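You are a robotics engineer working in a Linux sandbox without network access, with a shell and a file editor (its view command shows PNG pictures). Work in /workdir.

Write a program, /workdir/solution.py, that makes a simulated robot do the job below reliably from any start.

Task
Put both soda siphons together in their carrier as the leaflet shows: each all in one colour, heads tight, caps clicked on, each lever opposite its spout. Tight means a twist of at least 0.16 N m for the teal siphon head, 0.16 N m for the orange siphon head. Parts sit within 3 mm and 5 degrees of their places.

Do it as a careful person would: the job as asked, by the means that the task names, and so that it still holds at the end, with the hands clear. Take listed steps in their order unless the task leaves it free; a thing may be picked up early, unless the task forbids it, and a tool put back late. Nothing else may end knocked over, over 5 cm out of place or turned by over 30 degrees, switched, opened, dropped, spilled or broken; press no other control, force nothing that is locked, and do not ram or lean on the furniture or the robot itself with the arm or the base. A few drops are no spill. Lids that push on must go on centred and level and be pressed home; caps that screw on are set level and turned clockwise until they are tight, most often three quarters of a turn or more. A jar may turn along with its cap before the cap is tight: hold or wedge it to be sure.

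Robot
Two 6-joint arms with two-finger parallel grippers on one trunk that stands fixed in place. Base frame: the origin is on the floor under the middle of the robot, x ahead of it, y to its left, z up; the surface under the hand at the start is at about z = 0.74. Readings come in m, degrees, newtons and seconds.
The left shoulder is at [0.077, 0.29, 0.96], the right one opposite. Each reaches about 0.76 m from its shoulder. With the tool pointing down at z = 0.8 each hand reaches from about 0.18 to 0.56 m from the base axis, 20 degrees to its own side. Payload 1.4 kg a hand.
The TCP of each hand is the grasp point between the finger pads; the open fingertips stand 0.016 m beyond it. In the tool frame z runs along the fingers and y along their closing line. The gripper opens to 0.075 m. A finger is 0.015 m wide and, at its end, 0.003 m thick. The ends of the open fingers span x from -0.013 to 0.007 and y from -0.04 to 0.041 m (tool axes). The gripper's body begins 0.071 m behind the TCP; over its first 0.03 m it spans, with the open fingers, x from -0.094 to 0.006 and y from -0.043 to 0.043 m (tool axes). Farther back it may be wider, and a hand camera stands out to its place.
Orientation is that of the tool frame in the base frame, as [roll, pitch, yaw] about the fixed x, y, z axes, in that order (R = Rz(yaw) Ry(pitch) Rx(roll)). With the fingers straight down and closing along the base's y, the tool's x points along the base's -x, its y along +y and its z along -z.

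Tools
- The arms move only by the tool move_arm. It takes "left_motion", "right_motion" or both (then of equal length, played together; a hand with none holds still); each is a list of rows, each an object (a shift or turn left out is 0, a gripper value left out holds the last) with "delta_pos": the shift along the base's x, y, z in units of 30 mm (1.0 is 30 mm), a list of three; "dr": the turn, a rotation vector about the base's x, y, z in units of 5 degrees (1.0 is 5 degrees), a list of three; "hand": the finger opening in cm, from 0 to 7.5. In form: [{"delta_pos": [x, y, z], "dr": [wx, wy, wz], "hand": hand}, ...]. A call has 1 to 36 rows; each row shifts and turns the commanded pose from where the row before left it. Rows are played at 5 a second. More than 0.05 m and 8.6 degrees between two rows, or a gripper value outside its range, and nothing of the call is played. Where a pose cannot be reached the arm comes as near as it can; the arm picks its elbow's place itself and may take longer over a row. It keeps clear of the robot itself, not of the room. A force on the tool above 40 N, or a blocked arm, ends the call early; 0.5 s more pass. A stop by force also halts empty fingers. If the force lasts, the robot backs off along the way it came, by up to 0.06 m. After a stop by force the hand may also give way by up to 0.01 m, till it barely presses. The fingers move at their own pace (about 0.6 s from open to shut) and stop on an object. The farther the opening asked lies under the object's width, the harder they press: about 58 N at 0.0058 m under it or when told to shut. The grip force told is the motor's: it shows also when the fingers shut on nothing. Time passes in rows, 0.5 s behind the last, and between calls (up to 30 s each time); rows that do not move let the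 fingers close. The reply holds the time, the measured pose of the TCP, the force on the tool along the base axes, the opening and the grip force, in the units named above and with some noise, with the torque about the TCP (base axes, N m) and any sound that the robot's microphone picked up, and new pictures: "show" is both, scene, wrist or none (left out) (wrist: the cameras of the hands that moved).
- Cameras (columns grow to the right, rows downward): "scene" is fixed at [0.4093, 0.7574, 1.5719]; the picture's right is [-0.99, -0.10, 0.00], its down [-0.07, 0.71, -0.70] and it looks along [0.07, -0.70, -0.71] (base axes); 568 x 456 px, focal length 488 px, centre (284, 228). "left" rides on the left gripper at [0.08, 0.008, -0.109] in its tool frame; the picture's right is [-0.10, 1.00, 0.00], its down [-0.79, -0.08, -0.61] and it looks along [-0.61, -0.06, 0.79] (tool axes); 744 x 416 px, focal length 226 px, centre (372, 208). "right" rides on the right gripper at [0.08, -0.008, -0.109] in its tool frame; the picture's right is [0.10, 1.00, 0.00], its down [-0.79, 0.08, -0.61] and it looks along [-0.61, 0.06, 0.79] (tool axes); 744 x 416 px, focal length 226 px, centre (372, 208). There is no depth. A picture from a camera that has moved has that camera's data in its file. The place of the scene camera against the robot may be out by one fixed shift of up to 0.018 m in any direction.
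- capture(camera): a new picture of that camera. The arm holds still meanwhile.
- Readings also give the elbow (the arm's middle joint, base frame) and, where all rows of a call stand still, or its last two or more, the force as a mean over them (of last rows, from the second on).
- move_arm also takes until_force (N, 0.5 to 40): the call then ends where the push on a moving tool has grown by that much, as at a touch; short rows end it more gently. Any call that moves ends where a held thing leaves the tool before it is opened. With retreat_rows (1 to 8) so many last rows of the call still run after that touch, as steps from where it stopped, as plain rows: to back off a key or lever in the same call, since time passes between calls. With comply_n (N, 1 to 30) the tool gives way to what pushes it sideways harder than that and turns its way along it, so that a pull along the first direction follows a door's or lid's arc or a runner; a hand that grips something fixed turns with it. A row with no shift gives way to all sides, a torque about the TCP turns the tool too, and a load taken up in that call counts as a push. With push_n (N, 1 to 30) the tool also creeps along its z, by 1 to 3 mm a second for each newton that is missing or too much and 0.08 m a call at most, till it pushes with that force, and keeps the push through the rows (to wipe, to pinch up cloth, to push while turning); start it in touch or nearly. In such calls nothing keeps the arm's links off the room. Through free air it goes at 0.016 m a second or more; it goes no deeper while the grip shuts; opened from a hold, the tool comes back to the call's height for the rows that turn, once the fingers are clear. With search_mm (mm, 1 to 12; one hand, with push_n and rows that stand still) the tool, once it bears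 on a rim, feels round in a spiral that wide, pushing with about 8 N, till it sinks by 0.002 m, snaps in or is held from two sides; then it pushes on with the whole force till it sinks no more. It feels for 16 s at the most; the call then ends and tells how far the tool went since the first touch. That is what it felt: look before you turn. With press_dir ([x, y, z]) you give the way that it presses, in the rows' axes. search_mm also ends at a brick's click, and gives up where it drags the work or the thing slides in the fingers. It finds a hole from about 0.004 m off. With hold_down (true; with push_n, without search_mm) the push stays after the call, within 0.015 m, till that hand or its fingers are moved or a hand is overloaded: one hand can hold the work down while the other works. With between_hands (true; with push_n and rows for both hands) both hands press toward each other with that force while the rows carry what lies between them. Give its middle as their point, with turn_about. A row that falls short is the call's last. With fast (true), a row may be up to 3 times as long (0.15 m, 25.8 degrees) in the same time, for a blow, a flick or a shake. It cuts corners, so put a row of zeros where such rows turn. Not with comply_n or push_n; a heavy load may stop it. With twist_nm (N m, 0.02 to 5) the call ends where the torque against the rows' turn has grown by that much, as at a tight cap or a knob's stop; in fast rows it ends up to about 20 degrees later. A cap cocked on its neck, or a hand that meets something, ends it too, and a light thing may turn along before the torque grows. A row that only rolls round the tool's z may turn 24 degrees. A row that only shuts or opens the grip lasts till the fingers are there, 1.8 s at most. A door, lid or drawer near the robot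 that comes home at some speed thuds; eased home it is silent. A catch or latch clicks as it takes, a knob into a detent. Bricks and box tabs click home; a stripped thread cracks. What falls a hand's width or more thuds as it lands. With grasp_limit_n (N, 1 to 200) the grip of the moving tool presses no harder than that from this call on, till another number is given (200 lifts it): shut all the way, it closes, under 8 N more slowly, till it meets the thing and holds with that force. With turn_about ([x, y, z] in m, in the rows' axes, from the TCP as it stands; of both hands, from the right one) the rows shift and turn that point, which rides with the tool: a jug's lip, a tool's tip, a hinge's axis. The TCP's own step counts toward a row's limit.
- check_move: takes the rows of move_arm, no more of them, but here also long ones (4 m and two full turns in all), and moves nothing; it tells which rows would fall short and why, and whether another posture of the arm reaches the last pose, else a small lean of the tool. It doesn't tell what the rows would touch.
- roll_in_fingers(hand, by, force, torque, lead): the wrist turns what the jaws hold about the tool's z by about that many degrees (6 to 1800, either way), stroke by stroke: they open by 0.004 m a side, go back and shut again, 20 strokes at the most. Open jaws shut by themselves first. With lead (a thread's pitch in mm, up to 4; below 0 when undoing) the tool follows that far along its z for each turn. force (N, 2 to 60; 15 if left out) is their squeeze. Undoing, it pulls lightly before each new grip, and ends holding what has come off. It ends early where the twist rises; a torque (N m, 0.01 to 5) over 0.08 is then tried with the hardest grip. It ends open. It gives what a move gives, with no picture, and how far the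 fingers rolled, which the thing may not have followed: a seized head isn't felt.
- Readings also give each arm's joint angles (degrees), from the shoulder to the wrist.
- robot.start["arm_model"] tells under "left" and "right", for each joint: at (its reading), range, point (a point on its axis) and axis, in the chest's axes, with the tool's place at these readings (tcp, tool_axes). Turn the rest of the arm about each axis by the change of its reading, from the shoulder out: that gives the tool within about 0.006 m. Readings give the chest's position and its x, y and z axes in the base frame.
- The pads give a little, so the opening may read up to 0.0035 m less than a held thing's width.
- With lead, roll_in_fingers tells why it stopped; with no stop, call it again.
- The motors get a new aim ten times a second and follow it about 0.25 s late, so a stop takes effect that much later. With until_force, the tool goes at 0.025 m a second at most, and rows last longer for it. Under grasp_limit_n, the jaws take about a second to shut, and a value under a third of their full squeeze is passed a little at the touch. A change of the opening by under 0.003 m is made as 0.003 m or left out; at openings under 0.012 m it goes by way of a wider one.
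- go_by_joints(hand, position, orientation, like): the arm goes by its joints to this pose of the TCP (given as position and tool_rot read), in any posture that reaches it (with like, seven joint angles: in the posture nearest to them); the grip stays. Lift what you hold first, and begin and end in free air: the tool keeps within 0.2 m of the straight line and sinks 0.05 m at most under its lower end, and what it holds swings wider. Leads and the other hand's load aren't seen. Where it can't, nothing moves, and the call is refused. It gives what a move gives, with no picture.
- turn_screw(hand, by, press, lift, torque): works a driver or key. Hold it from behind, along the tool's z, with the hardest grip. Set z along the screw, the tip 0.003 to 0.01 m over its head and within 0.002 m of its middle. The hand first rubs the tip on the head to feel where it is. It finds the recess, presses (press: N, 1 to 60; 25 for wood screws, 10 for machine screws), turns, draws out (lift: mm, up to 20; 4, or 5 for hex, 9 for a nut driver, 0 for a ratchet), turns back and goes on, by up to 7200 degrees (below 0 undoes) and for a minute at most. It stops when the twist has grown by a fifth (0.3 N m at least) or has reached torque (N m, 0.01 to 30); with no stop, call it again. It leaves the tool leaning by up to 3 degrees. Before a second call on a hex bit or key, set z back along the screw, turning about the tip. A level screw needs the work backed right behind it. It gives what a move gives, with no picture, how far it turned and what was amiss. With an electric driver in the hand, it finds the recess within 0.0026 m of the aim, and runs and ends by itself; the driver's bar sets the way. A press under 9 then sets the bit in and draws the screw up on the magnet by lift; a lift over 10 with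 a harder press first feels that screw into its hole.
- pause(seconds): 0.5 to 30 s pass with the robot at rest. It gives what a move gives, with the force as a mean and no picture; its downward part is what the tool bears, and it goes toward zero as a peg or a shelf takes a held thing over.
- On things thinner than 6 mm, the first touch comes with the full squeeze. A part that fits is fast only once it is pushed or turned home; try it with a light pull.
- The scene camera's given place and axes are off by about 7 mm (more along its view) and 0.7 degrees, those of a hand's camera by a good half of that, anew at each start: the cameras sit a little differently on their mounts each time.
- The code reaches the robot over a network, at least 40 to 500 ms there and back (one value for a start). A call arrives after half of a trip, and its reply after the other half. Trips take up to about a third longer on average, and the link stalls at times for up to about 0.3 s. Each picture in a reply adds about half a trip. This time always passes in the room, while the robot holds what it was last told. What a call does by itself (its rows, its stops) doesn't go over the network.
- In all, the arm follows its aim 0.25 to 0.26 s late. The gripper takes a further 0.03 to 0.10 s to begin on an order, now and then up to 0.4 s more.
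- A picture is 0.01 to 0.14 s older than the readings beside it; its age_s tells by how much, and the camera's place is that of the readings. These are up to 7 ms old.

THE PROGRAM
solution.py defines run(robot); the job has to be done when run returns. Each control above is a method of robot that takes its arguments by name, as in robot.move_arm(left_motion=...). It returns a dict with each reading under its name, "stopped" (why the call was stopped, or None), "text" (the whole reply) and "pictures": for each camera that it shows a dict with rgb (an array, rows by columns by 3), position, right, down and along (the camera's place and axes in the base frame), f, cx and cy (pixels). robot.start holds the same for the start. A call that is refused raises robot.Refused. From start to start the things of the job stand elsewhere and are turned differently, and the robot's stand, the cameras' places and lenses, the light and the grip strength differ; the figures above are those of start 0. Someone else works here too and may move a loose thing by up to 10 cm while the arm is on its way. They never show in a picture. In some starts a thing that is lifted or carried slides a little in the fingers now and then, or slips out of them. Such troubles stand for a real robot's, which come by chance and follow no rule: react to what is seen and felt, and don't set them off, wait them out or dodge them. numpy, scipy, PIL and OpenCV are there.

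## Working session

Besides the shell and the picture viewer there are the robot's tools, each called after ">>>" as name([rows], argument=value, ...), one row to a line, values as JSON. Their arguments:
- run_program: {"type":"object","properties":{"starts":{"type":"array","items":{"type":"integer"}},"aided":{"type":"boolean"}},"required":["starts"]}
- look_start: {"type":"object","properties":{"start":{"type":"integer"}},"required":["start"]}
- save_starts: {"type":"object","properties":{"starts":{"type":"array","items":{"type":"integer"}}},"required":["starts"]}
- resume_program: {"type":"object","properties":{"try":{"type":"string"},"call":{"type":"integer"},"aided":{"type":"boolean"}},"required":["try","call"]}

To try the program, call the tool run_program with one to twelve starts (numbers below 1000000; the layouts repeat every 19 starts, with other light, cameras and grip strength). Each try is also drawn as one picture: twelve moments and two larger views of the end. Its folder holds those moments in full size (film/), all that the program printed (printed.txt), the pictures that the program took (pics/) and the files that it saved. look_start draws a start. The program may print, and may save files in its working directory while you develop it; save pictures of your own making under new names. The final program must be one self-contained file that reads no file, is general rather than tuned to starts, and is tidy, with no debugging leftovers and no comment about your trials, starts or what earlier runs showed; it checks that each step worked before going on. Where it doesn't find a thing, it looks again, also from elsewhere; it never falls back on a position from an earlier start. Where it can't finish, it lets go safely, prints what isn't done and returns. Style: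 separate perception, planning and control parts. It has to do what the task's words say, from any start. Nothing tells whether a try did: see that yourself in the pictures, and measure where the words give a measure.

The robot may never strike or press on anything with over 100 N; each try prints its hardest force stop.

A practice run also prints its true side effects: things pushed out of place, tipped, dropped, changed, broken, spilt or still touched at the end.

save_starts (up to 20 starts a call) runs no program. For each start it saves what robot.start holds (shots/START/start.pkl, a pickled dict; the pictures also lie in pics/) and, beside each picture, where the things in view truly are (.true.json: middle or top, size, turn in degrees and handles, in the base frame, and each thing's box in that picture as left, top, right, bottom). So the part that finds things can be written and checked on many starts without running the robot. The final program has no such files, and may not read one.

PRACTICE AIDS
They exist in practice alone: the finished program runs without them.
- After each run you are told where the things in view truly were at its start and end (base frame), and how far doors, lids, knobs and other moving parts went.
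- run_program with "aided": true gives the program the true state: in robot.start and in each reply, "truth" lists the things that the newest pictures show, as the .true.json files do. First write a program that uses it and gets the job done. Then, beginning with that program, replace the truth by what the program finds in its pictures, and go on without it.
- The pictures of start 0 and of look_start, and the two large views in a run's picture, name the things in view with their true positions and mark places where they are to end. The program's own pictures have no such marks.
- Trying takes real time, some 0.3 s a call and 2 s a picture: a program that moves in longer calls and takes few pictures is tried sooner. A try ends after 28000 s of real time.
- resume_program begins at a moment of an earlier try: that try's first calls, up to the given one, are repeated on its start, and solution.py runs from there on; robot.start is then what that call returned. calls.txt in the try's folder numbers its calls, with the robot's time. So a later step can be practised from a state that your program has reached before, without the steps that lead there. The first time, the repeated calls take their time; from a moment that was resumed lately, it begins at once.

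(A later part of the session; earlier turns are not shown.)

```bash
cd /workdir && cat src/world.py
```

```text
# ======================================================================================
# Perception: the joint estimate
# ======================================================================================

class Belief:
    """Small corrections x to all frames and to the arms' readings, with their joint covariance P."""

    def __init__(self):
        self.x, self.P = np.zeros(0), np.zeros((0, 0))

    def add(self, spreads, means=0.0):
        slot = slice(len(self.x), len(self.x) + len(spreads))
        self.x, self.P = np.append(self.x, np.zeros(len(spreads)) + means), np.pad(self.P, (0, len(spreads)))
        self.P[slot, slot] = np.diag(np.square(spreads))
        return slot

    def weigh(self, prior, J, info, pull):
        """One Gauss-Newton step from `prior` with evidence on J x. Returns the covariance that would follow."""
        PJ = self.P @ J.T
        gain = np.linalg.solve((np.eye(len(J)) + info @ J @ PJ).T, PJ.T).T
        self.x = prior + gain @ (pull + info @ J @ (self.x - prior))
        P = self.P - gain @ info @ PJ.T
        return (P + P.T) / 2

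    def observe(self, J, miss, spread):
        info = np.diag(1 / np.square(spread))
        self.P = self.weigh(self.x, J, info, info @ miss)

    def rewrite(self, slot, rows):
        """The corrections in a slot become the given mix of all the old ones."""
        self.P[slot] = rows @ self.P
        self.P[:, slot] = self.P @ rows.T


def six(shifts, turns):
    return np.r_[np.broadcast_to(shifts, 3), np.broadcast_to(turns, 3)]


class Frame:
    """A pose that is known only roughly, and rides on a parent frame or on the base."""

    def __init__(self, belief, local=np.eye(4), spread=np.zeros(6), parent=None):
        self.belief, self.local, self.parent = belief, local, parent
        self.slot = belief.add(spread)

    @property
    def T(self):
        own = self.local @ displacement(self.belief.x[self.slot])
        return own if self.parent is None else self.parent.T @ own

    def jacobian(self):
        """The frame's twist in the base frame for each unit of the belief's corrections."""
        J = np.zeros((6, len(self.belief.x))) if self.parent is None else self.parent.jacobian()
        J[:, self.slot] += adjoint(self.T)
        return J

    def against(self, other, point):
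        """The same for a point of this frame, less that of another frame."""
        return adjoint(pose(-point)) @ (self.jacobian() - (0 if other is None else other.jacobian()))

    def doubt(self, other, point):
        """The spread of the frame's pose against another frame, along the base's axes."""
        J = self.against(other, point)
        return np.sqrt(abs(((J @ self.belief.P) * J).sum(1)))

    def put(self, T, parent=None):
        """Gives the frame a new mean pose and parent; what is known of its error stays."""
        self.parent, self.local = parent, T if parent is None else inverse(parent.T) @ T
        self.belief.x[self.slot] = 0

    def take_over(self, frame, parent=None):
        """Takes a frame's present pose and error, and from now on rides on `parent`."""
        J = frame.against(parent, np.zeros(3))
        self.put(frame.T, parent)
        self.belief.rewrite(self.slot, adjoint(inverse(self.T)) @ J)

    def rides_on(self, other):
        return self.parent is not None and (self.parent is other or self.parent.rides_on(other))


class Thing(Frame):
    """A part or fixture. Its play is how it can shift and turn unseen: along the base's axes, or a holding tool's."""
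    SLIDES, LOOSE, SNUG = six((MM, MM, 0), (0, 0, 1.5 * DEG)), six(MM, 2 * DEG), six((0.2 * MM, 0.2 * MM, 0.05 * MM), 0.1 * DEG)
    IN_GRIP = six((MM, 0.15 * MM, MM), (0.5 * DEG, 2 * DEG, 0.5 * DEG))

    def __init__(self, belief, kind, colour):
        super().__init__(belief)
        self.kind, self.colour, self.shape = kind, colour, part_shape(kind, colour)
        self.name, self.play = f'{colour} {kind}', self.SLIDES
        self.found = False  # its pose is known
        self.missed = False  # the last good look didn't show it there
        self.upset = False  # it may rest in an unusual way
        self.berths = []  # the holes that it may have dropped into: each a thing, and a pose on that

    @property
    def middle(self):
        return carry(self.T, self.shape.middle)

    def attach(self, parent, play):
        """From now on the thing rides on another frame, or on the base."""
        self.take_over(self, parent)
        self.play = play

    def reset(self, T, spread, play, parent=None, camera=None):
        """Starts afresh with the thing at T. If a camera saw it there on the table, it shares that camera's error."""
        self.put(T, parent)
        J = np.zeros((6, len(self.belief.x)))
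        if camera is not None:
            ray, seen = T[:3, 3] - camera.T[:3, 3], camera.against(None, T[:3, 3])
            J[:3], J[5] = seen[:3] - np.outer(ray / min(ray[2], -0.3 * norm(ray)), seen[2]), seen[5]
            J[2] = 0
        self.belief.rewrite(self.slot, adjoint(pose(R=T[:3, :3].T)) @ J)
        self.loosen(spread)
        self.found, self.missed, self.play = True, False, play

    def loosen(self, spread, pivot=None):
        """Adds to the error, along the axes of the pose `pivot` and about its origin. Spin is tracked only on the table."""
        A = adjoint(inverse(self.T) @ (pose(self.middle) if pivot is None else pivot))
        A[5] *= self.kind not in ROUND and self.parent is None
        self.belief.P[self.slot, self.slot] += (A * np.square(spread)) @ A.T

    def shake(self, amount=1.0):
        """Allows for so much of its play."""
        self.loosen(amount * self.play, self.parent.T if isinstance(self.parent, Hand) else None)

    def lose(self):
        self.attach(None, self.SLIDES)
        self.found, self.upset = False, True

    def supports(self):
        """The things under this one, from the top down."""
        return [self.parent, *self.parent.supports()] if isinstance(self.parent, Thing) else []

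    def expect(self, T, spread, frame=None):
        """Takes as evidence that the thing lies at T, a pose that rides on `frame`."""
        self.belief.observe(self.against(frame, T[:3, 3]), mismatch(self.T, T), spread)


class Hand(Frame):
    """Where a tool truly is: the readings, with offsets, give and backlash in the joints, and some wobble."""
    WOBBLE, BACKLASH = six(0.5 * MM, 0.1 * DEG), 0.15 * DEG
    # For each joint: a fixed offset, give under the arm's weight, slack taken up by weight, and by the last move.
    TYPICAL = np.array([[0, 0, 0, 0, 0, 0], [0, .05, .1, .2, .3, 0], [0, 0, 0, 0, .08, .16], [-.14, -.06, -.02, -.02, -.06, -.06]]) * DEG
    SPREADS = np.array([[1, 1, 1.5, 2.5, 2.5, 2.5], [0, .03, .08, .2, .3, 0], [0, 0, 0, .1, .05, .05], [.05] * 6]) * DEG
    JOINT_SIGNS = {'left': (-1, 1, 1, 1, 1, 1), 'right': (1, 1, 1, 1, -1, -1)}

    def __init__(self, belief, side, reply):
        self.side, self.name = side, f'{side} hand'
        self.foot = Frame(belief, pose(FEET[side]), six(8 * MM, DEG))
        self.errors = belief.add(self.SPREADS.ravel(), self.TYPICAL.ravel())
        self.belief, self.parent, self.slot = belief, self.foot, belief.add(self.WOBBLE)
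        self.gap, self.last_way = reply[f'{side}_finger_gap'], np.zeros(6)
        self.take(self.joints_in(reply))
        read = pose(FEET[side]) @ forward(self.reading)
        self.camera = Frame(belief, inverse(read) @ camera_pose(reply['pictures'][side]), six((3 * MM, 3 * MM, 5 * MM), 0.4 * DEG), self)
        self.fingers = [Finger(self, sign) for sign in FINGERS]
        belief.observe(self.against(None, read[:3, 3])[:3], np.zeros(3), np.full(3, 8 * MM))

    def joints_in(self, reply):
        """The joint readings, refined by the reading of the tool's pose."""
        q = (np.delete(reply[f'{self.side}_joint angles'], 2) - (0, 0, 0, 0, 90, 0)) * self.JOINT_SIGNS[self.side] * DEG
        R = Rotation.from_euler('xyz', reply[f'{self.side}_tool_rot'], degrees=True).as_matrix()
        T, frames = pose(np.subtract(reply[f'{self.side}_position'], FEET[self.side]), R), joint_frames(q)
        weights = six(DEG / MM, 1)
        J = joint_twists(frames, T[:3, 3]) * weights[:, None]
        return q + np.linalg.solve(J.T @ J + np.eye(6), J.T @ (weights * mismatch(frames[6], T)))

    def causes_at(self, q):
        torques = weight_torques(q)
        return np.array([np.ones(6), torques, np.tanh(torques / 0.05), self.last_way])

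    def take(self, reading):
        self.reading, self.causes = reading, self.causes_at(reading)

    def offsets(self, causes):
        return (causes * self.belief.x[self.errors].reshape(4, 6)).sum(0)

    def follow(self, reply, path=None):
        """Takes in new readings, after a move along `path` or after holding still."""
        self.gap, reading = reply[f'{self.side}_finger_gap'], self.joints_in(reply)
        travel = abs(reading - self.reading).max()
        if path is None and travel < 0.15 * DEG:
            return
        q = self.reading
        for later in [] if path is None else path:
            later = np.where(abs(later - reading) > DEG, later, q)
            self.last_way, q = np.clip(self.last_way + (later - q) / self.BACKLASH, -1, 1), later
        self.last_way = np.clip(self.last_way + (reading - q) / self.BACKLASH, -1, 1)
        self.take(reading)
        self.forget_wobble(0.96 * math.exp(-travel / (8 * DEG)))

    def forget_wobble(self, kept):
        self.belief.x[self.slot] *= kept
        self.belief.rewrite(self.slot, kept * np.eye(len(self.belief.x))[self.slot])
        self.belief.P[self.slot, self.slot] += (1 - kept ** 2) * np.diag(self.WOBBLE ** 2)

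    @property
    def joints(self):
        return self.reading + self.offsets(self.causes)

    @property
    def local(self):
        return forward(self.joints)

    def frames(self, readings):
        """The true frames of the joints and the tool at other readings."""
        return self.foot.T @ joint_frames(readings + self.offsets(self.causes))

    def readings_for(self, tools):
        """The readings at which the tool truly is at these poses, or NaN."""
        return joints_for(inverse(self.foot.T) @ tools @ displacement(-self.belief.x[self.slot])) - self.offsets(self.causes)

    def jacobian(self):
        J = super().jacobian()
        J[:, self.errors] += np.tile(joint_twists(self.frames(self.reading), np.zeros(3)), 4) * self.causes.ravel()
        return J

    def bodies(self, reading=None):
        """The arm's own (shape, pose, margin), as it may hide things or be in the way."""
        frames = self.frames(self.reading if reading is None else reading)
        T = frames[6] @ displacement(self.belief.x[self.slot])
        return ([(shape, T @ shift(y=sign * self.gap / 2), 1.5 * MM) for sign, shape in FINGERS.items()]
                + [(PALM, T, 3 * MM), (CAMERA_BODY, T, 3 * MM)] + [(shape, frames[joint], 8 * MM) for joint, shape in LINKS])


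class Finger:
    """An empty finger, whose outline tells how the camera sits on the hand."""

    def __init__(self, hand, sign):
        self.hand, self.sign, self.shape, self.jacobian = hand, sign, FINGERS[sign], hand.jacobian

    @property
    def T(self):
        return self.hand.T @ shift(y=self.sign * self.hand.gap / 2)


class Sighting:
    """What one view tells of one thing."""
    POINT_NOISE, EDGE_BIAS, SHAPE_ERROR = 0.3, 0.2, six(0.12 * MM, 0.15 * DEG)

    def __init__(self, view, thing):
        self.view, self.thing = view, thing
        self.outline = outline = Outline(view, thing.shape, thing.T)
        if isinstance(thing, Thing) and thing.parent is not None:
            outline.keep(outline.colours != 'steel')
        if isinstance(thing, Finger) and len(outline):
            backdrop = sample(view.light, outline.across(np.array([10.0])))[:, 0]
            outline.keep(outline.rim & (outline.local[:, 2] > -0.044) & (backdrop > 110))

    def seek(self, P, narrowing):
        """Looks for the outline as far off as it may be. Returns the widest reach, in pixels."""
        outline, T = self.outline, self.thing.T
        outline.pixels = self.view.project(carry(T, outline.local))[0]
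        self.J = self.thing.jacobian() - self.view.camera.jacobian()
        slopes = outline.slopes(self.view, T)[1]
        spreads = np.sqrt(abs(((slopes @ (self.J @ P @ self.J.T)) * slopes).sum(1)))
        self.reach = np.clip(np.minimum(3 * spreads + 1, 18) * narrowing, 1.8, None)
        self.offsets, self.clear = outline.seek_edge(self.view, self.reach)
        wide = (self.reach > 5) & ~np.isin(outline.colours, GREYS)
        if wide.any():
            offsets, clear = outline.seek_colour(self.view, self.reach)
            self.offsets[wide], self.clear[wide] = offsets[wide], clear[wide]
        return self.reach.max()

    def evidence(self, sharpness):
        """Information on the thing's twist against the camera, and the pull on it, less what may be bias."""
        T = self.thing.T
        moved, slopes = self.outline.slopes(self.view, T)
        self.misses = self.offsets - moved
        weights = self.clear / (1 + (self.misses * sharpness / self.reach) ** 2) ** 2
        weights *= min(1, self.outline.spacing / 4) / (self.POINT_NOISE * np.maximum(1, self.reach / 3)) ** 2
        A = np.column_stack([slopes, self.outline.rim])
        bias = np.diag([0] * 6 + [self.EDGE_BIAS])
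        bias[:6, :6] = adjoint(pose(carry(T, self.outline.local.mean(0)))) * self.SHAPE_ERROR
        info, pull = A.T @ (A * weights[:, None]), A.T @ (weights * self.misses)
        lessen = np.linalg.inv(np.eye(7) + info @ bias @ bias.T)
        return (lessen @ info)[:6, :6], (lessen @ pull)[:6]

    def judge(self):
        """How long the visible rim is, and how much of it has the right colour inside and an edge on it."""
        outline = self.outline
        main = outline.rim & (outline.colours != 'steel')
        self.length = main.sum() * outline.spacing
        inside = outline.within(self.view, np.array([-3.5, -1.5, 0.5])).max(1) > 0.4
        self.coloured = inside[main].mean() if main.any() else 0
        depths = self.view.project(carry(self.thing.T, outline.local))[1]
        self.edged = ((self.clear > 0.1) & (abs(self.misses) < 0.6 + 0.3 * MM * self.view.f / depths))[main].mean() if main.any() else 0
        self.telling = self.length > 45
        self.agrees = self.coloured > 0.55 and self.edged > 0.3
        self.proves = self.agrees and self.length > 20 and (self.edged > 0.5 or outline.colours[0] not in GREYS)


class World:
    """All that is believed about the things and the hands, and the latest views of them."""
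    MEMORY = 14

    def __init__(self, reply):
        self.belief = belief = Belief()
        self.hands = {side: Hand(belief, side, reply) for side in FEET}
        self.cameras = {side: hand.camera for side, hand in self.hands.items()}
        self.cameras['scene'] = Frame(belief, camera_pose(reply['pictures']['scene']), six(14 * MM, 0.6 * DEG))
        self.balances = {name: grey_balance(reply['pictures'][name]) for name in self.cameras}
        self.table_edge = -0.47  # the y of the table's right edge, behind which stands a wall; near till it is seen
        self.views, self.spare_frames = [], [Frame(belief) for _ in range(self.MEMORY)]
        self.leaflet, self.carrier, self.stand = (Thing(belief, *pair) for pair in
                                                  (('leaflet', 'paper'), ('carrier', 'wood'), ('stand', 'brown')))
        self.bottles, self.heads, self.caps = ([Thing(belief, kind, colour) for colour in ('teal', 'orange')]
                                               for kind in ('bottle', 'head', 'cap'))
        self.seals, self.pins, self.tubes = ([Thing(belief, *pair) for _ in range(2)] for pair in
                                             (('seal', 'red'), ('pin', 'brass'), ('tube', 'white')))
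        self.things = [self.leaflet, self.carrier, *self.bottles, self.stand, *self.tubes, *self.heads, *self.caps,
                       *self.seals, *self.pins]
        for tube, sign in zip(self.tubes, (1, -1)):
            tube.berths.append((self.stand, shift(sign * STAND_HOLE, 0, STAND_FLOOR)))
        self.first_guess = belief.x.copy(), belief.P.copy()

    def known(self):
        return [thing for thing in self.things if thing.found and all(support.found for support in thing.supports())]

    def other(self, hand):
        return next(other for other in self.hands.values() if other is not hand)

    def load_of(self, hand):
        return next((thing for thing in self.known() if thing.parent is hand), None)

    def loads(self):
        return [thing for thing in self.known() if isinstance(thing.parent, Hand)]

    def view_of(self, name, picture):
        return View(name, picture, self.cameras[name], self.balances[name])

    def robot_bodies(self, view):
        if view.robot_cover is not None:
            return view.robot_bodies
        return [body for side, hand in self.hands.items() for body in hand.bodies()
                if side != view.name or body[0] in (PALM, *FINGERS.values())]

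    def remember(self, view):
        """Notes with a view where the camera and the robot were, so that it can be searched later."""
        frame = self.spare_frames.pop() if self.spare_frames else self.views.pop(0).camera
        frame.take_over(view.camera)
        view.camera, view.T, view.robot_bodies = frame, frame.T, self.robot_bodies(view)
        view.hands = {hand: (hand.reading, hand.causes, hand.gap) for hand in self.hands.values()}
        view.robot_cover = np.zeros(view.size[::-1], np.uint8)
        for shape, T, _ in view.robot_bodies:
            view.paint(view.robot_cover, shape.solids, T)
        self.views.append(view)

    def sightings(self, view, things):
        sightings = [Sighting(view, thing) for thing in things]
        bodies = [(thing.shape, thing.T, MM) for thing in self.known()] + self.robot_bodies(view)
        if any(isinstance(thing, Finger) for thing in things):
            bodies = [(shape, T, 0) for shape, T, _ in bodies]
        drop_hidden(view, [sighting.outline for sighting in sightings], bodies)
        return [sighting for sighting in sightings if len(sighting.outline) > 5]

    def fit(self, view, things, prior=None):
        """Moves the belief till the outlines of the things lie on the picture's edges."""
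        belief = self.belief
        prior = belief.x.copy() if prior is None else prior
        narrowing, reach, sightings = 1.0, math.inf, []
        while reach > 1.8:
            view.T = view.camera.T
            if reach > 4:
                sightings = self.sightings(view, things)
            if not sightings:
                return {}
            reach = max(sighting.seek(belief.P, narrowing) for sighting in sightings)
            narrowing *= 0.55
            J = np.vstack([sighting.J for sighting in sightings])
            for sharpness in (1.5, 2.5, 3):
                infos, pulls = zip(*(sighting.evidence(sharpness) for sighting in sightings))
                P = belief.weigh(prior, J, block_diag(*infos), np.concatenate(pulls))
                view.T = view.camera.T
        belief.P = P
        for sighting in sightings:
            sighting.judge()
        return {sighting.thing: sighting for sighting in sightings}

    def aim(self, view, things):
        """Fits a camera whose direction is still rough: first tries turns of it for the best overlap of colours."""
        prior = self.belief.x.copy()
        steps = np.arange(-10, 10.1, 1.25) * DEG
        turns = np.array(list(itertools.product(steps, steps, steps[::4] * 0.8)))
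        scores = np.zeros(len(turns))
        view.T = view.camera.T
        for thing in things:
            points = carry(thing.T, thing.shape.skin[::len(thing.shape.skin) // 60])
            seen = carry(pose(R=Rotation.from_rotvec(-turns).as_matrix()) @ inverse(view.T), points)
            pixels = view.centre + view.f * seen[..., :2] / np.maximum(seen[..., 2:], 1e-3)
            blurred = cv2.GaussianBlur(view.masks[thing.colour], (0, 0), 2)
            scores += (sample(blurred, pixels) / 255 * view.shows(pixels, seen[..., 2])).sum(1) * (thing.colour not in GREYS)
        best = turns[np.argmax(scores - 0.03 * (norm(turns, axis=1) / DEG) ** 2)]
        info = np.eye(3) / (0.3 * DEG) ** 2
        self.belief.weigh(prior, view.camera.jacobian()[3:], info, info @ view.T[:3, :3] @ best)
        return self.fit(view, things, prior)

    def track(self, view):
        """Fits a view. A thing that fits badly may have shifted; one that isn't there is left out and marked as missed."""
        belief = self.belief
        things = [thing for thing in self.known() if thing is not self.leaflet]
        fit = self.aim if view.camera.doubt(self.cameras['scene'], view.T[:3, 3])[3:].max() > DEG else self.fit
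        x, P = belief.x.copy(), belief.P.copy()

        def attempt(shifted, absent):
            belief.x, belief.P = x.copy(), P.copy()
            for thing in shifted:
                thing.shake(5)
            return fit(view, [thing for thing in things if thing not in absent])

        first = attempt([], [])
        doubtful = [thing for thing, sighting in first.items() if sighting.telling and sighting.edged < 0.65]
        second = attempt(doubtful, []) if doubtful else {}
        shifted = [thing for thing in doubtful if thing in second and second[thing].edged > max(first[thing].edged + 0.2, 0.55)]
        best = {thing: second[thing] if thing in shifted else first[thing] for thing in first}
        absent = [thing for thing, sighting in best.items() if not sighting.agrees]
        for thing, sighting in best.items():
            if sighting.telling:
                by_edges = thing.parent is None or thing.colour in GREYS and not thing.supports()
                thing.missed = not sighting.agrees if by_edges else sighting.coloured < 0.45
        return attempt(shifted, absent) if doubtful or absent else first

    def take_in(self, view, with_fingers=False):
        if with_fingers and view.name in self.hands:
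            self.fit(view, self.hands[view.name].fingers)
        sightings = self.track(view)
        self.remember(view)
        return sightings

    def go_over(self):
        """Fits the latest views anew, starting from the present estimate, so that no early mistake lingers in it."""
        belief, views, (x, P) = self.belief, self.views, self.first_guess
        self.views, self.spare_frames = [], self.spare_frames + [view.camera for view in views]
        belief.P, pull = P.copy(), np.linalg.pinv(P) @ (x - belief.x)
        for thing in self.known():
            thing.shake(8)
        for view in views:
            for hand, state in view.hands.items():
                hand.reading, hand.causes, hand.gap = state
                hand.forget_wobble(0)
            view.camera, view.robot_cover = self.cameras[view.name], None
            self.take_in(view, with_fingers=True)
        belief.x += belief.P @ pull
```

```bash
cd /workdir && cat src/shapes.py src/parts.py src/find.py
```

```text
# ======================================================================================
# Models: shapes
# ======================================================================================
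# A solid has edges (both ends, and the normals of the two faces that meet there), points
# on its skin, convex pieces that make up its silhouette, and a signed distance.

class Lathe:
    """A solid of revolution; the profile runs anticlockwise through (radius, height) in mm."""
    CELL = 0.4 * MM

    def __init__(self, colour, profile, place=np.eye(4), sides=48):
        self.colour, self.back = colour, inverse(place)
        starts = np.array(profile, float) * MM
        ends = np.roll(starts, -1, 0)
        normals = unit((ends - starts)[:, ::-1] * [1, -1])
        step = 2 * math.pi / sides
        round_ = np.arange(sides) * step

        def spin(v, angles):
            return np.column_stack([v[0] * np.cos(angles), v[0] * np.sin(angles), np.full(len(angles), v[1])])

        edges, skin, self.pieces = [], [], []
        for a, b, normal, before in zip(starts, ends, normals, np.roll(normals, 1, 0)):
            if max(a[0], b[0]) == 0:
                continue
            cuts = np.linspace(a, b, 2 + int(norm(b - a) / 0.012))
            edges += [[spin(s, round_), spin(e, round_), spin(normal, round_ - step / 2), spin(normal, round_ + step / 2)]
                      for s, e in zip(cuts, cuts[1:])]
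            if a[0] > 0:
                edges.append([spin(a, round_), spin(a, round_ + step), spin(before, round_ + step / 2), spin(normal, round_ + step / 2)])
            skin += [spin(s, np.linspace(0, 2 * math.pi, max(2, int(s[0] * 1300)))[1:])
                     for s in np.linspace(a, b, 2 + int(norm(b - a) / 0.006))[:-1]]
            if b[1] > a[1]:
                self.pieces.append(carry(place, np.vstack([spin(a, round_[::2]), spin(b, round_[::2])])))
        edges = np.concatenate(edges, 1)
        self.edges = np.concatenate([carry(place, edges[:2]), edges[2:] @ place[:3, :3].T])
        self.skin = carry(place, np.vstack(skin))
        self.low = starts[:, 1].min() - 0.03
        self.table = self.tabulate(starts, ends)

    def tabulate(self, starts, ends):
        r, z = np.meshgrid(np.arange(1e-7, starts[:, 0].max() + 0.03, self.CELL),
                           np.arange(self.low + 1e-7, starts[:, 1].max() + 0.03, self.CELL), indexing='ij')
        grid = np.stack([r, z], -1)
        gap, inside = np.full(r.shape, 9.0), np.zeros(r.shape, bool)
        for a, b in zip(starts, ends):
            if max(a[0], b[0]) > 0:
                t = np.clip((grid - a) @ (b - a) / ((b - a) @ (b - a)), 0, 1)
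                gap = np.minimum(gap, norm(grid - a - t[..., None] * (b - a), axis=-1))
                if a[1] != b[1]:
                    inside ^= ((a[1] > z) != (b[1] > z)) & (r < a[0] + (z - a[1]) * (b[0] - a[0]) / (b[1] - a[1]))
        return np.where(inside, -gap, gap)

    def distance(self, points):
        X = carry(self.back, points)
        i, j = np.hypot(X[..., 0], X[..., 1]) / self.CELL, (X[..., 2] - self.low) / self.CELL
        row, column = np.minimum(i, self.table.shape[0] - 1), np.clip(j, 0, self.table.shape[1] - 1)
        return self.table[(row + 0.5).astype(int), (column + 0.5).astype(int)] + 0.8 * self.CELL * np.hypot(i - row, j - column)


class Hull:
    """A convex solid, given by its corners in mm."""

    def __init__(self, colour, corners, place=np.eye(4)):
        corners = carry(place, np.array(corners, float) * MM)
        hull = ConvexHull(corners)
        self.colour, self.pieces = colour, [corners]
        self.planes = np.unique(hull.equations.round(6), axis=0)
        edges, skin = [], []
        for i, (face, neighbours) in enumerate(zip(hull.simplices, hull.neighbors)):
            n = 1 + min(int(norm(corners[face] - corners[np.roll(face, 1)], axis=1).max() / 0.005), 110)
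            skin += [corners[face].T @ [u, v, n - u - v] / n for u in range(n + 1) for v in range(n + 1 - u)]
            for k, j in enumerate(neighbours):
                n1, n2 = hull.equations[[i, j], :3]
                if j > i and n1 @ n2 < 0.99999:
                    a, b = corners[np.delete(face, k)]
                    cuts = np.linspace(a, b, 2 + int(norm(b - a) / 0.012))
                    edges += [[s, e, n1, n2] for s, e in zip(cuts, cuts[1:])]
        self.edges = np.array(edges).transpose(1, 0, 2)
        self.skin = np.vstack([corners, thin_out(np.array(skin), 0.004)])

    def distance(self, points):
        return (points @ self.planes[:, :3].T + self.planes[:, 3]).max(-1)


def thin_out(points, cell):
    return points[np.unique((points / cell).round(), axis=0, return_index=True)[1]]


def box(colour, xs, ys, zs, place=np.eye(4)):
    return Hull(colour, list(itertools.product(xs, ys, zs)), place)


def rod(colour, a, b, radius):
    length = norm(np.subtract(b, a))
    return Lathe(colour, [(0, 0), (radius, 0), (radius, length), (0, length)], along(np.multiply(a, MM), np.multiply(b, MM)), 16)


class Shape:
    """Solids, less hollows that are open at the top."""

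    def __init__(self, solids, hollows=()):
        self.solids, self.hollows = solids, hollows
        edges = []
        for solid in solids:
            middles = solid.edges[:2].mean(0)
            buried = [other.distance(middles) < 0.2 * MM for other in solids if other is not solid]
            edges.append(solid.edges[:, ~np.any(buried, 0)] if buried else solid.edges)
        for hollow in hollows:
            rim = hollow.edges[:, (hollow.edges[2, :, 2] > 0.99) ^ (hollow.edges[3, :, 2] > 0.99)]
            rim[2:, :, :2] *= -1
            edges.append(rim)
        self.edges = np.concatenate(edges, 1)
        self.colours = np.array([solid.colour for solid, own in zip([*solids, *hollows], edges) for _ in own[0]])
        skin = np.vstack([solid.skin for solid in solids])
        self.skin = skin[self.distance(skin) > -MM]
        self.middle = (self.skin.min(0) + self.skin.max(0)) / 2
        self.radius = norm(self.skin - self.middle, axis=1).max() + MM

    def distance(self, points):
        gap = np.min([solid.distance(points) for solid in self.solids], 0)
        for hollow in self.hollows:
            gap = np.maximum(gap, -hollow.distance(np.minimum(points, [9, 9, hollow.skin[:, 2].max() - 0.01])))
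        return gap

    def hides(self, points, eye, margin=0.0):
        """Which of the points the shape hides from the eye, all in its own frame."""
        length, rays = norm(eye - points, axis=1), unit(eye - points)
        nearest = ((self.middle - points) * rays).sum(1)
        chord = np.sqrt(np.maximum((self.radius + margin) ** 2 - norm(self.middle - points, axis=1) ** 2 + nearest ** 2, 0))
        t, end = np.maximum(nearest - chord, 0), np.minimum(nearest + chord, length)
        hidden = np.zeros(len(points), bool)
        todo = np.nonzero(t < end)[0]
        while len(todo):
            gap = self.distance(points[todo] + rays[todo] * t[todo, None]) - np.minimum(margin, 0.2 * t[todo])
            hidden[todo[gap < 0]] = True
            t[todo] += np.maximum(gap, 2 * MM)
            todo = todo[(gap >= 0) & (t[todo] < end[todo])]
        return hidden
# ======================================================================================
# Models: the parts and the robot
# ======================================================================================

POCKET_Y, POCKET_FLOOR, STAND_HOLE, STAND_FLOOR = 0.062, 0.012, 0.032, 0.008
PROFILES = {
    'bottle': [(0, 0), (35.2, 0), (37.9, 3), (37.9, 78), (37, 87), (34, 95), (28.5, 102), (20.7, 108), (15.8, 114), (15.8, 138),
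               (14.7, 139), (14.7, 153.6), (14, 155), (9.2, 155), (9.2, 10), (0, 10)],
    'seal': [(4.5, 0), (7.5, 0), (8.7, 2), (8.7, 7), (13.5, 7), (13.5, 15), (5.8, 15), (4.5, 13.5)],
    'tube': [(0, 0), (4, 0), (4, 130), (9, 130), (9, 142), (0, 142)],
    'head': [(15.4, 0), (20.6, 0), (20.6, 30.9), (17.7, 35.5), (16.6, 37.8), (16.6, 46.3), (12.6, 46.3), (12.6, 55.8), (6.5, 55.8),
             (6.5, 37), (15.4, 37)],
    'pin': [(0, 0), (5.2, 0), (5.8, 1.1), (5.8, 21.4), (7.8, 21.4), (7.8, 30.9), (7.4, 32), (0, 32)],
    'cap': [(13, 0), (16.8, 0), (16.8, 22.2), (11.9, 27.1), (0, 27.1), (0, 23), (13, 23)],
}
SPOUT = [(17, 0, 32.8), (30.7, 0, 32.8), (44.5, 0, 25.6), (47.3, 0, 15.7)]
LEVER = [(-13, 20.1), (-30.7, 21.1), (-45.5, 12.5)]
LEAFLET = (420, 297, 27)
# How a part can rest on the table, the usual way first: its lean from upright, and the turns about its own axis that go with it.
RESTS = {'carrier': [(0, None)], 'stand': [(0, None)], 'bottle': [(0, None), (90, [0])], 'seal': [(0, None), (180, None), (90, [0])],
         'tube': [(87.8, [0])], 'head': [(90, [75, -75]), (107, [69, -69]), (0, None)], 'pin': [(0, None), (180, None), (85, [0])],
         'cap': [(0, None), (180, None), (90, [105, -105])]}
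ROUND = ('bottle', 'seal', 'tube', 'pin')
WEIGHTS = {'bottle': 1.0, 'seal': 0, 'tube': 0, 'head': 0.4, 'pin': 0.2, 'cap': 0.1}


def part_shape(kind, colour):
    """A part stands on z = 0; a head's spout points along x, and a cap's lever the other way."""
    if kind == 'carrier':
        pockets = [Lathe(colour, [(0, 12), (39.4, 12), (39.4, 45), (0, 45)], shift(y=y)) for y in (POCKET_Y, -POCKET_Y)]
        return Shape([box(colour, (-55, 55), (-122, 122), (0, 45))], pockets)
    if kind == 'stand':
        return Shape([box(colour, (-55, 55), (-35, 35), (0, 8)), box(colour, (-55, 55), (-20, 20), (8, 58))])
    if kind == 'leaflet':
        w, h, lean = LEAFLET
        return Shape([box(colour, (0, 4), (-w / 2, w / 2), (0, h), turn('y', lean * DEG))])
    solids = [Lathe(colour, PROFILES[kind])]
    if kind == 'head':
        solids += [rod('steel', a, b, 3.1) for a, b in zip(SPOUT, SPOUT[1:])]
    if kind == 'cap':
        solids += [Hull('steel', [(x, y, z + t) for x, z in ends for y in (-5, 5) for t in (0, 3)]) for ends in zip(LEVER, LEVER[1:])]
    return Shape(solids)


def resting(shape, lean, spin=0.0):
    """The pose of a shape that rests on the table, with the middle of its axis over the origin."""
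    T = turn('y', lean * DEG) @ turn('z', spin * DEG) @ shift(z=-shape.middle[2])
    return shift(z=TABLE - carry(T, shape.solids[0].skin)[:, 2].min()) @ T


# Cuts through a finger: z, the far edge's x, and the thickness at the near and the far edge.
FINGER = [(16, -4.4, 2.2, 2.2), (12, -9.7, 3, 3), (-11, -27, 7.05, 4), (-27, -40, 13.7, 7), (-40, -57, 19, 12), (-51, -82, 23.5, 18)]
FINGER_NEAR = 6.2


def finger_shape(sign):
    cuts = [[(x, sign * y, z) for x, thick in ((FINGER_NEAR, near), (far_x, far)) for y in (0, thick)] for z, far_x, near, far in FINGER]
    return Shape([Hull('black', a + b) for a, b in zip(cuts, cuts[1:])] + [box('black', (-88, 6), (0, sign * 23.5), (-68, -51))])


FINGERS = {sign: finger_shape(sign) for sign in (1, -1)}
PALM = Shape([box('black', (-94, 6), (-46, 46), (-101, -62)), rod('black', (-44, 0, -200), (-44, 0, -101), 32)])
CAMERA_BODY = Shape([box('black', (-12, 12), (-15, 15), (-31, 0), shift(0.08, 0, -0.109) @ turn('y', -37.7 * DEG)),
                     rod('black', (-20, 0, -135), (88, 0, -125), 9)])
WALL = Shape([box('paint', (-400, 1200), (-200, -20), (600, 1600))])
# The arm's links as rods: the joint that carries one, its ends and its radius.
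RODS = [(1, (0, 0, 20), (0, 0, 300), 48), (2, (-25, 0, 58), (245, 0, 60), 40), (3, (0, 0, -100), (0, 0, 30), 40),
        (3, (0, 0, -74), (85, 0, -74), 34)]
LINKS = [(joint, Shape([rod('black', a, b, radius)])) for joint, a, b, radius in RODS]
# ======================================================================================
# Perception: finding things
# ======================================================================================

TABLE_X, TABLE_WIDTH = (0.17, 0.95), 1.33
HIGHLIGHT = cv2.getStructuringElement(cv2.MORPH_ELLIPSE, (27, 27))  # gaps in a glossy thing's colour, at the scale of matching


class Finder:
    """Looks for things on the table in some views, wherever nothing else is known to be."""
    CLEAR_SPIN = 25

    def __init__(self, world, views):
        self.world, self.views = world, views
        for view in views:
            view.T = view.camera.T

    def uncovered(self, view, thing):
        """255 where the picture shows neither the robot nor another known thing."""
        cover = view.robot_cover.copy()
        for other in self.world.things:
            if other.rides_on(thing) and other.colour not in GREYS:
                cover[view.masks[other.colour] > 127] = 255
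            elif other in self.world.known() and other not in (thing, self.world.leaflet):
                view.paint(cover, other.shape.solids, other.T)
        return 255 - cv2.dilate(cover, np.ones((3, 3), np.uint8))

    @staticmethod
    def match(view, free, thing, T, slack):
        """Slides the silhouette up to `slack` pixels over its colour: the best score, the share in view, the slide."""
        pixels, depths = view.project(carry(T, thing.shape.skin[::7]))
        if not view.shows(pixels, depths).any() or depths.min() < 0.03:
            return 0.0, 0.0, np.zeros(2)
        extent = np.ptp(pixels, axis=0)
        scale = min(3.0, 44 / extent.max())
        corner, size = pixels.min(0) - 6 / scale, (extent * scale).astype(int) + 13
        inside = np.zeros(size[::-1], np.uint8)
        view.paint(inside, [s for s in thing.shape.solids if s.colour == thing.colour], T, corner, scale, 1)
        ring = cv2.dilate(inside, np.ones((7, 7), np.uint8)) - inside
        pad = int(slack * scale) + 1
        warp = np.column_stack([np.eye(2) * scale, (0.5 - corner) * scale - 0.5 + pad])
        mask, free = (cv2.warpAffine(image, warp, tuple(size + 2 * pad)) / np.float32(255) for image in (view.patches(thing.colour), free))
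        if thing.colour not in GREYS:
            mask = (mask + cv2.morphologyEx(mask, cv2.MORPH_CLOSE, HIGHLIGHT) * 3) / 4
        seen = cv2.matchTemplate(free, inside.astype(np.float32), cv2.TM_CCORR)
        scores = cv2.matchTemplate(mask * free, (2.0 * inside - 0.8 * ring).astype(np.float32), cv2.TM_CCORR) - seen
        best, area = np.unravel_index(scores.argmax(), scores.shape), max(1, inside.sum())
        weight = min(1.0, math.sqrt(area) / scale / 20)
        return weight * scores[best] / area, weight * seen[best] / area, (np.array(best[::-1]) - pad) / scale

    def possible(self, view, point):
        leaflet = self.world.leaflet
        back = inverse(leaflet.T)
        return (TABLE_X[0] < point[0] < TABLE_X[1] and -0.06 < point[1] - self.world.table_edge < TABLE_WIDTH
                and not (leaflet.found and leaflet.shape.hides(carry(back, [point]), carry(back, view.T[:3, 3]))[0]))

    def guesses(self, view, free, thing, near):
        """For each patch of the thing's colour and each way to rest, the poses that fit the patch best."""
        patches = cv2.morphologyEx((view.patches(thing.colour) & free > 127).astype(np.uint8), cv2.MORPH_CLOSE, np.ones((3, 3), np.uint8))
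        _, _, stats, middles = cv2.connectedComponentsWithStats(patches)
        for (_, _, width, height, area), pixel in zip(stats[1:], middles[1:]):
            for lean, spins in RESTS[thing.kind][:None if thing.upset else 1]:
                rest = resting(thing.shape, lean, spins[0] if spins else 0)
                spot = view.at_height(pixel, carry(rest, thing.shape.middle)[2])
                span = np.ptp(thing.shape.solids[0].skin, axis=0).mean() * view.f / view.project(spot)[1]
                if area < max(8, 0.1 * span ** 2) or not self.possible(view, spot) or near and norm(spot[:2] - near[0][:2]) > near[1]:
                    continue
                trials = []
                for yaw in range(0, 360, 4 if thing.kind == 'tube' else 15) if spins else range(0, 180, 6) if thing.kind in ('carrier', 'stand') else [0]:
                    T = shift(*spot[:2]) @ turn('z', yaw * DEG) @ rest
                    score, _, slide = self.match(view, free, thing, T, max(width, height, span) / 2)
                    trials.append((score, pose(view.at_height(pixel + slide, spot[2]) - spot) @ T))
                trials.sort(key=lambda trial: -trial[0])
                yield from (T for score, T in trials[:4] if score > 0.03)

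    def agreement(self, frees, thing, T):
        """How well all the views bear out a pose, from -1 to 1."""
        results = [self.match(view, free, thing, T, 1.5 + 2 * MM * view.f / norm(T[:3, 3] - view.T[:3, 3]))
                   for view, free in zip(self.views, frees)]
        return sum(result[0] for result in results) / (0.3 + sum(result[1] for result in results))

    def candidates(self, thing, near):
        """Poses on the table that differ in how the thing's axis points, the best supported first: each with its agreement and its view."""
        frees = [self.uncovered(view, thing) for view in self.views]
        guesses = [(T, self.agreement(frees, thing, T), view) for view, free in zip(self.views, frees) for T in self.guesses(view, free, thing, near)]
        chosen = []
        for guess in sorted(guesses, key=lambda guess: -guess[1]):
            if all(angle_between(guess[0][:3, 2], other[0][:3, 2]) > 12 * DEG for other in chosen):
                chosen.append(guess)
        return [guess for guess in chosen[:10] if guess[1] > 0.6 * chosen[0][1]]

    def place(self, thing, T, view):
        spread = six((6 * MM, 6 * MM, 0), (0, 0, 8 * DEG)) + (abs(T[2, 2]) < 0.5) * six(0.2 * MM, 2 * DEG)
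        thing.reset(T, spread, Thing.SLIDES, camera=view.camera)

    def trial(self, thing, T, view):
        """The share of the thing's edges that the views show once it is fitted from this pose."""
        belief, edges = self.world.belief, np.array([0.0, 10.0])
        x, P = belief.x.copy(), belief.P.copy()
        self.place(thing, T, view)
        views = sorted(self.views, key=lambda other: norm(T[:3, 3] - other.T[:3, 3]) / other.f)[:4]
        for other in views:
            self.world.fit(other, [thing])
        for other in views:
            for sighting in self.world.fit(other, [thing]).values():
                edges += sighting.outline.spacing * np.array([np.sum(sighting.clear / (1 + (sighting.misses / 0.7) ** 2)), len(sighting.outline)])
        belief.x, belief.P, thing.found = x, P, False
        for other in views:
            other.T = other.camera.T
        return edges[0] / edges[1]

    def find(self, thing, near=None):
        """Puts a thing where the views show it. If they only hint at a place, that is returned; `near` is a point and a radius."""
        thing.found = False
        candidates = self.candidates(thing, near)
        good = [(self.with_spin(thing, T), view) for T, agreement, view in candidates if agreement > (0.15 if thing.kind == 'pin' else 0.25)]
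        if good:
            self.place(thing, *(max(good, key=lambda guess: self.trial(thing, *guess)) if thing.upset and len(good) > 1 else good[0]))
        return [carry(T, thing.shape.middle) for T, agreement, _ in candidates[:not good] if agreement > 0.05]

    def spin_scores(self, thing, T, spins):
        """How well each of these turns about its own axis puts the spout or lever on edges in the pictures."""
        metal, body = Shape(thing.shape.solids[1:]), Shape(thing.shape.solids[:1])
        others = [(other.shape, other.T, 0) for other in self.world.known() if other is not thing]
        scores = np.zeros(len(spins))
        for view in self.views:
            outlines = [Outline(view, metal, T @ turn('z', spin), 50) for spin in spins]
            drop_hidden(view, outlines, [(body, T, 0), *others, *view.robot_bodies])
            for k, outline in enumerate(outlines):
                outline.keep(outline.rim)
                if len(outline):
                    sharp = outline.contrast(view, np.arange(-4, 4.1, 0.5))[:, 5:-5].max(1)
                    grey = outline.material(view, np.array([-2.0]))[:, 0]
                    scores[k] += outline.spacing * (np.minimum(sharp / 12, 1) * (0.3 + 0.7 * grey) - 0.5).sum()
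        return scores

    def spin_error(self, thing):
        """By how much a head or cap is turned about its own axis from where it is believed to be, and whether that shows clearly."""
        spins = np.arange(-180, 180, 6) * DEG
        rough = spins[np.argmax(self.spin_scores(thing, thing.T, spins) + self.CLEAR_SPIN * (abs(spins) < 7 * DEG) - abs(spins))]
        spins = rough + np.arange(-8, 9) * DEG
        scores = self.spin_scores(thing, thing.T, spins)
        return np.average(spins, weights=np.exp((scores - scores.max()) / 3)), scores.max() > self.CLEAR_SPIN

    def with_spin(self, thing, T):
        """Completes a pose that was found by colour alone; of two ways round, a fixture keeps the nearer."""
        if thing.kind in ('carrier', 'stand'):
            return T @ turn('z', math.pi * (T[:3, 0] @ thing.T[:3, 0] < 0))
        if thing.kind in ROUND:
            return T
        spins = np.arange(0, 360, 8) * DEG
        if abs(T[2, 2]) < 0.5:
            lean = angle_between(T[:3, 2], UP) / DEG
            spins = np.array(min(RESTS[thing.kind], key=lambda rest: abs(rest[0] - lean))[1]) * DEG
            T = T @ turn('z', math.pi - heading(T[2, :2] * [1, -1]))
        return T @ turn('z', spins[self.spin_scores(thing, T, spins).argmax()])

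    def leaflet_pose(self):
        """The pose at which the leaflet's rim has light paper inside and something darker outside."""
        width, height, lean = LEAFLET
        t = np.linspace(0.03, 0.97, 10)[:, None]
        corners = np.array([(0, -width / 2, 0), (0, -width / 2, height), (0, width / 2, height), (0, width / 2, 0)]) * MM
        sides = list(zip(corners, np.roll(corners, -1, 0)))
        rim = np.vstack([a + t * (b - a) for a, b in sides])
        outward = np.repeat([unit(np.cross(b - a, (-1, 0, 0))) for a, b in sides], len(t), 0)
        best, spans = np.array([0.75, 0, 0]), np.array([0.2, 0.5, 40 * DEG])
        for step in (0.02, 0.008, 0.003):
            trials = best + np.array(list(itertools.product(*(np.arange(-s, s + 1e-6, d) for s, d in zip(spans, np.array([1, 1, 4]) * step)))))
            poses = shift(trials[:, 0], trials[:, 1], TABLE) @ turn('z', trials[:, 2]) @ turn('y', lean * DEG)
            scores = np.zeros(len(trials))
            for view in self.views:
                light = cv2.GaussianBlur(view.light, (0, 0), 1.5)
                (inner, depths), (outer, _) = (view.project(carry(poses, rim + sign * step * outward)) for sign in (-0.7, 0.7))
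                clear = view.shows(inner, depths) & view.shows(outer, depths) & (sample(view.robot_cover, outer) == 0)
                inner, outer = sample(light, inner), sample(light, outer)
                scores += (clear * (inner > 110) * (np.clip((inner - outer) / 35, -1, 1) - 0.3)).sum(1) - 0.3 * (clear * (inner <= 110)).sum(1)
            best, spans = trials[scores.argmax()], np.array([2, 2, 8]) * step
        return shift(best[0], best[1], TABLE) @ turn('z', best[2])

    def table_edge(self):
        """The y at which the light table gives way to the dark wall, or None if that isn't in view."""
        ys, xs = np.arange(-0.95, -0.4, 0.004), np.arange(0.26, 0.85, 0.02)
        scores = np.zeros(len(ys))
        for view in self.views:
            strips = np.stack(np.broadcast_arrays(xs, np.append(ys + 0.015, ys - 0.015)[:, None], TABLE), -1)
            pixels, depths = view.project(strips)
            clear = np.logical_and(*np.split(view.shows(pixels, depths) & (sample(view.robot_cover, pixels) == 0), 2))
            inner, outer = np.split(sample(view.rgb, pixels).mean(-1), 2)
            scores += (clear * np.clip((inner - outer) / (inner + 1), -0.4, 0.4)).sum(1) / (0.2 + abs(view.T[1, 3] + 0.6))
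        return ys[scores.argmax()] if scores.max() > 3 else None
```

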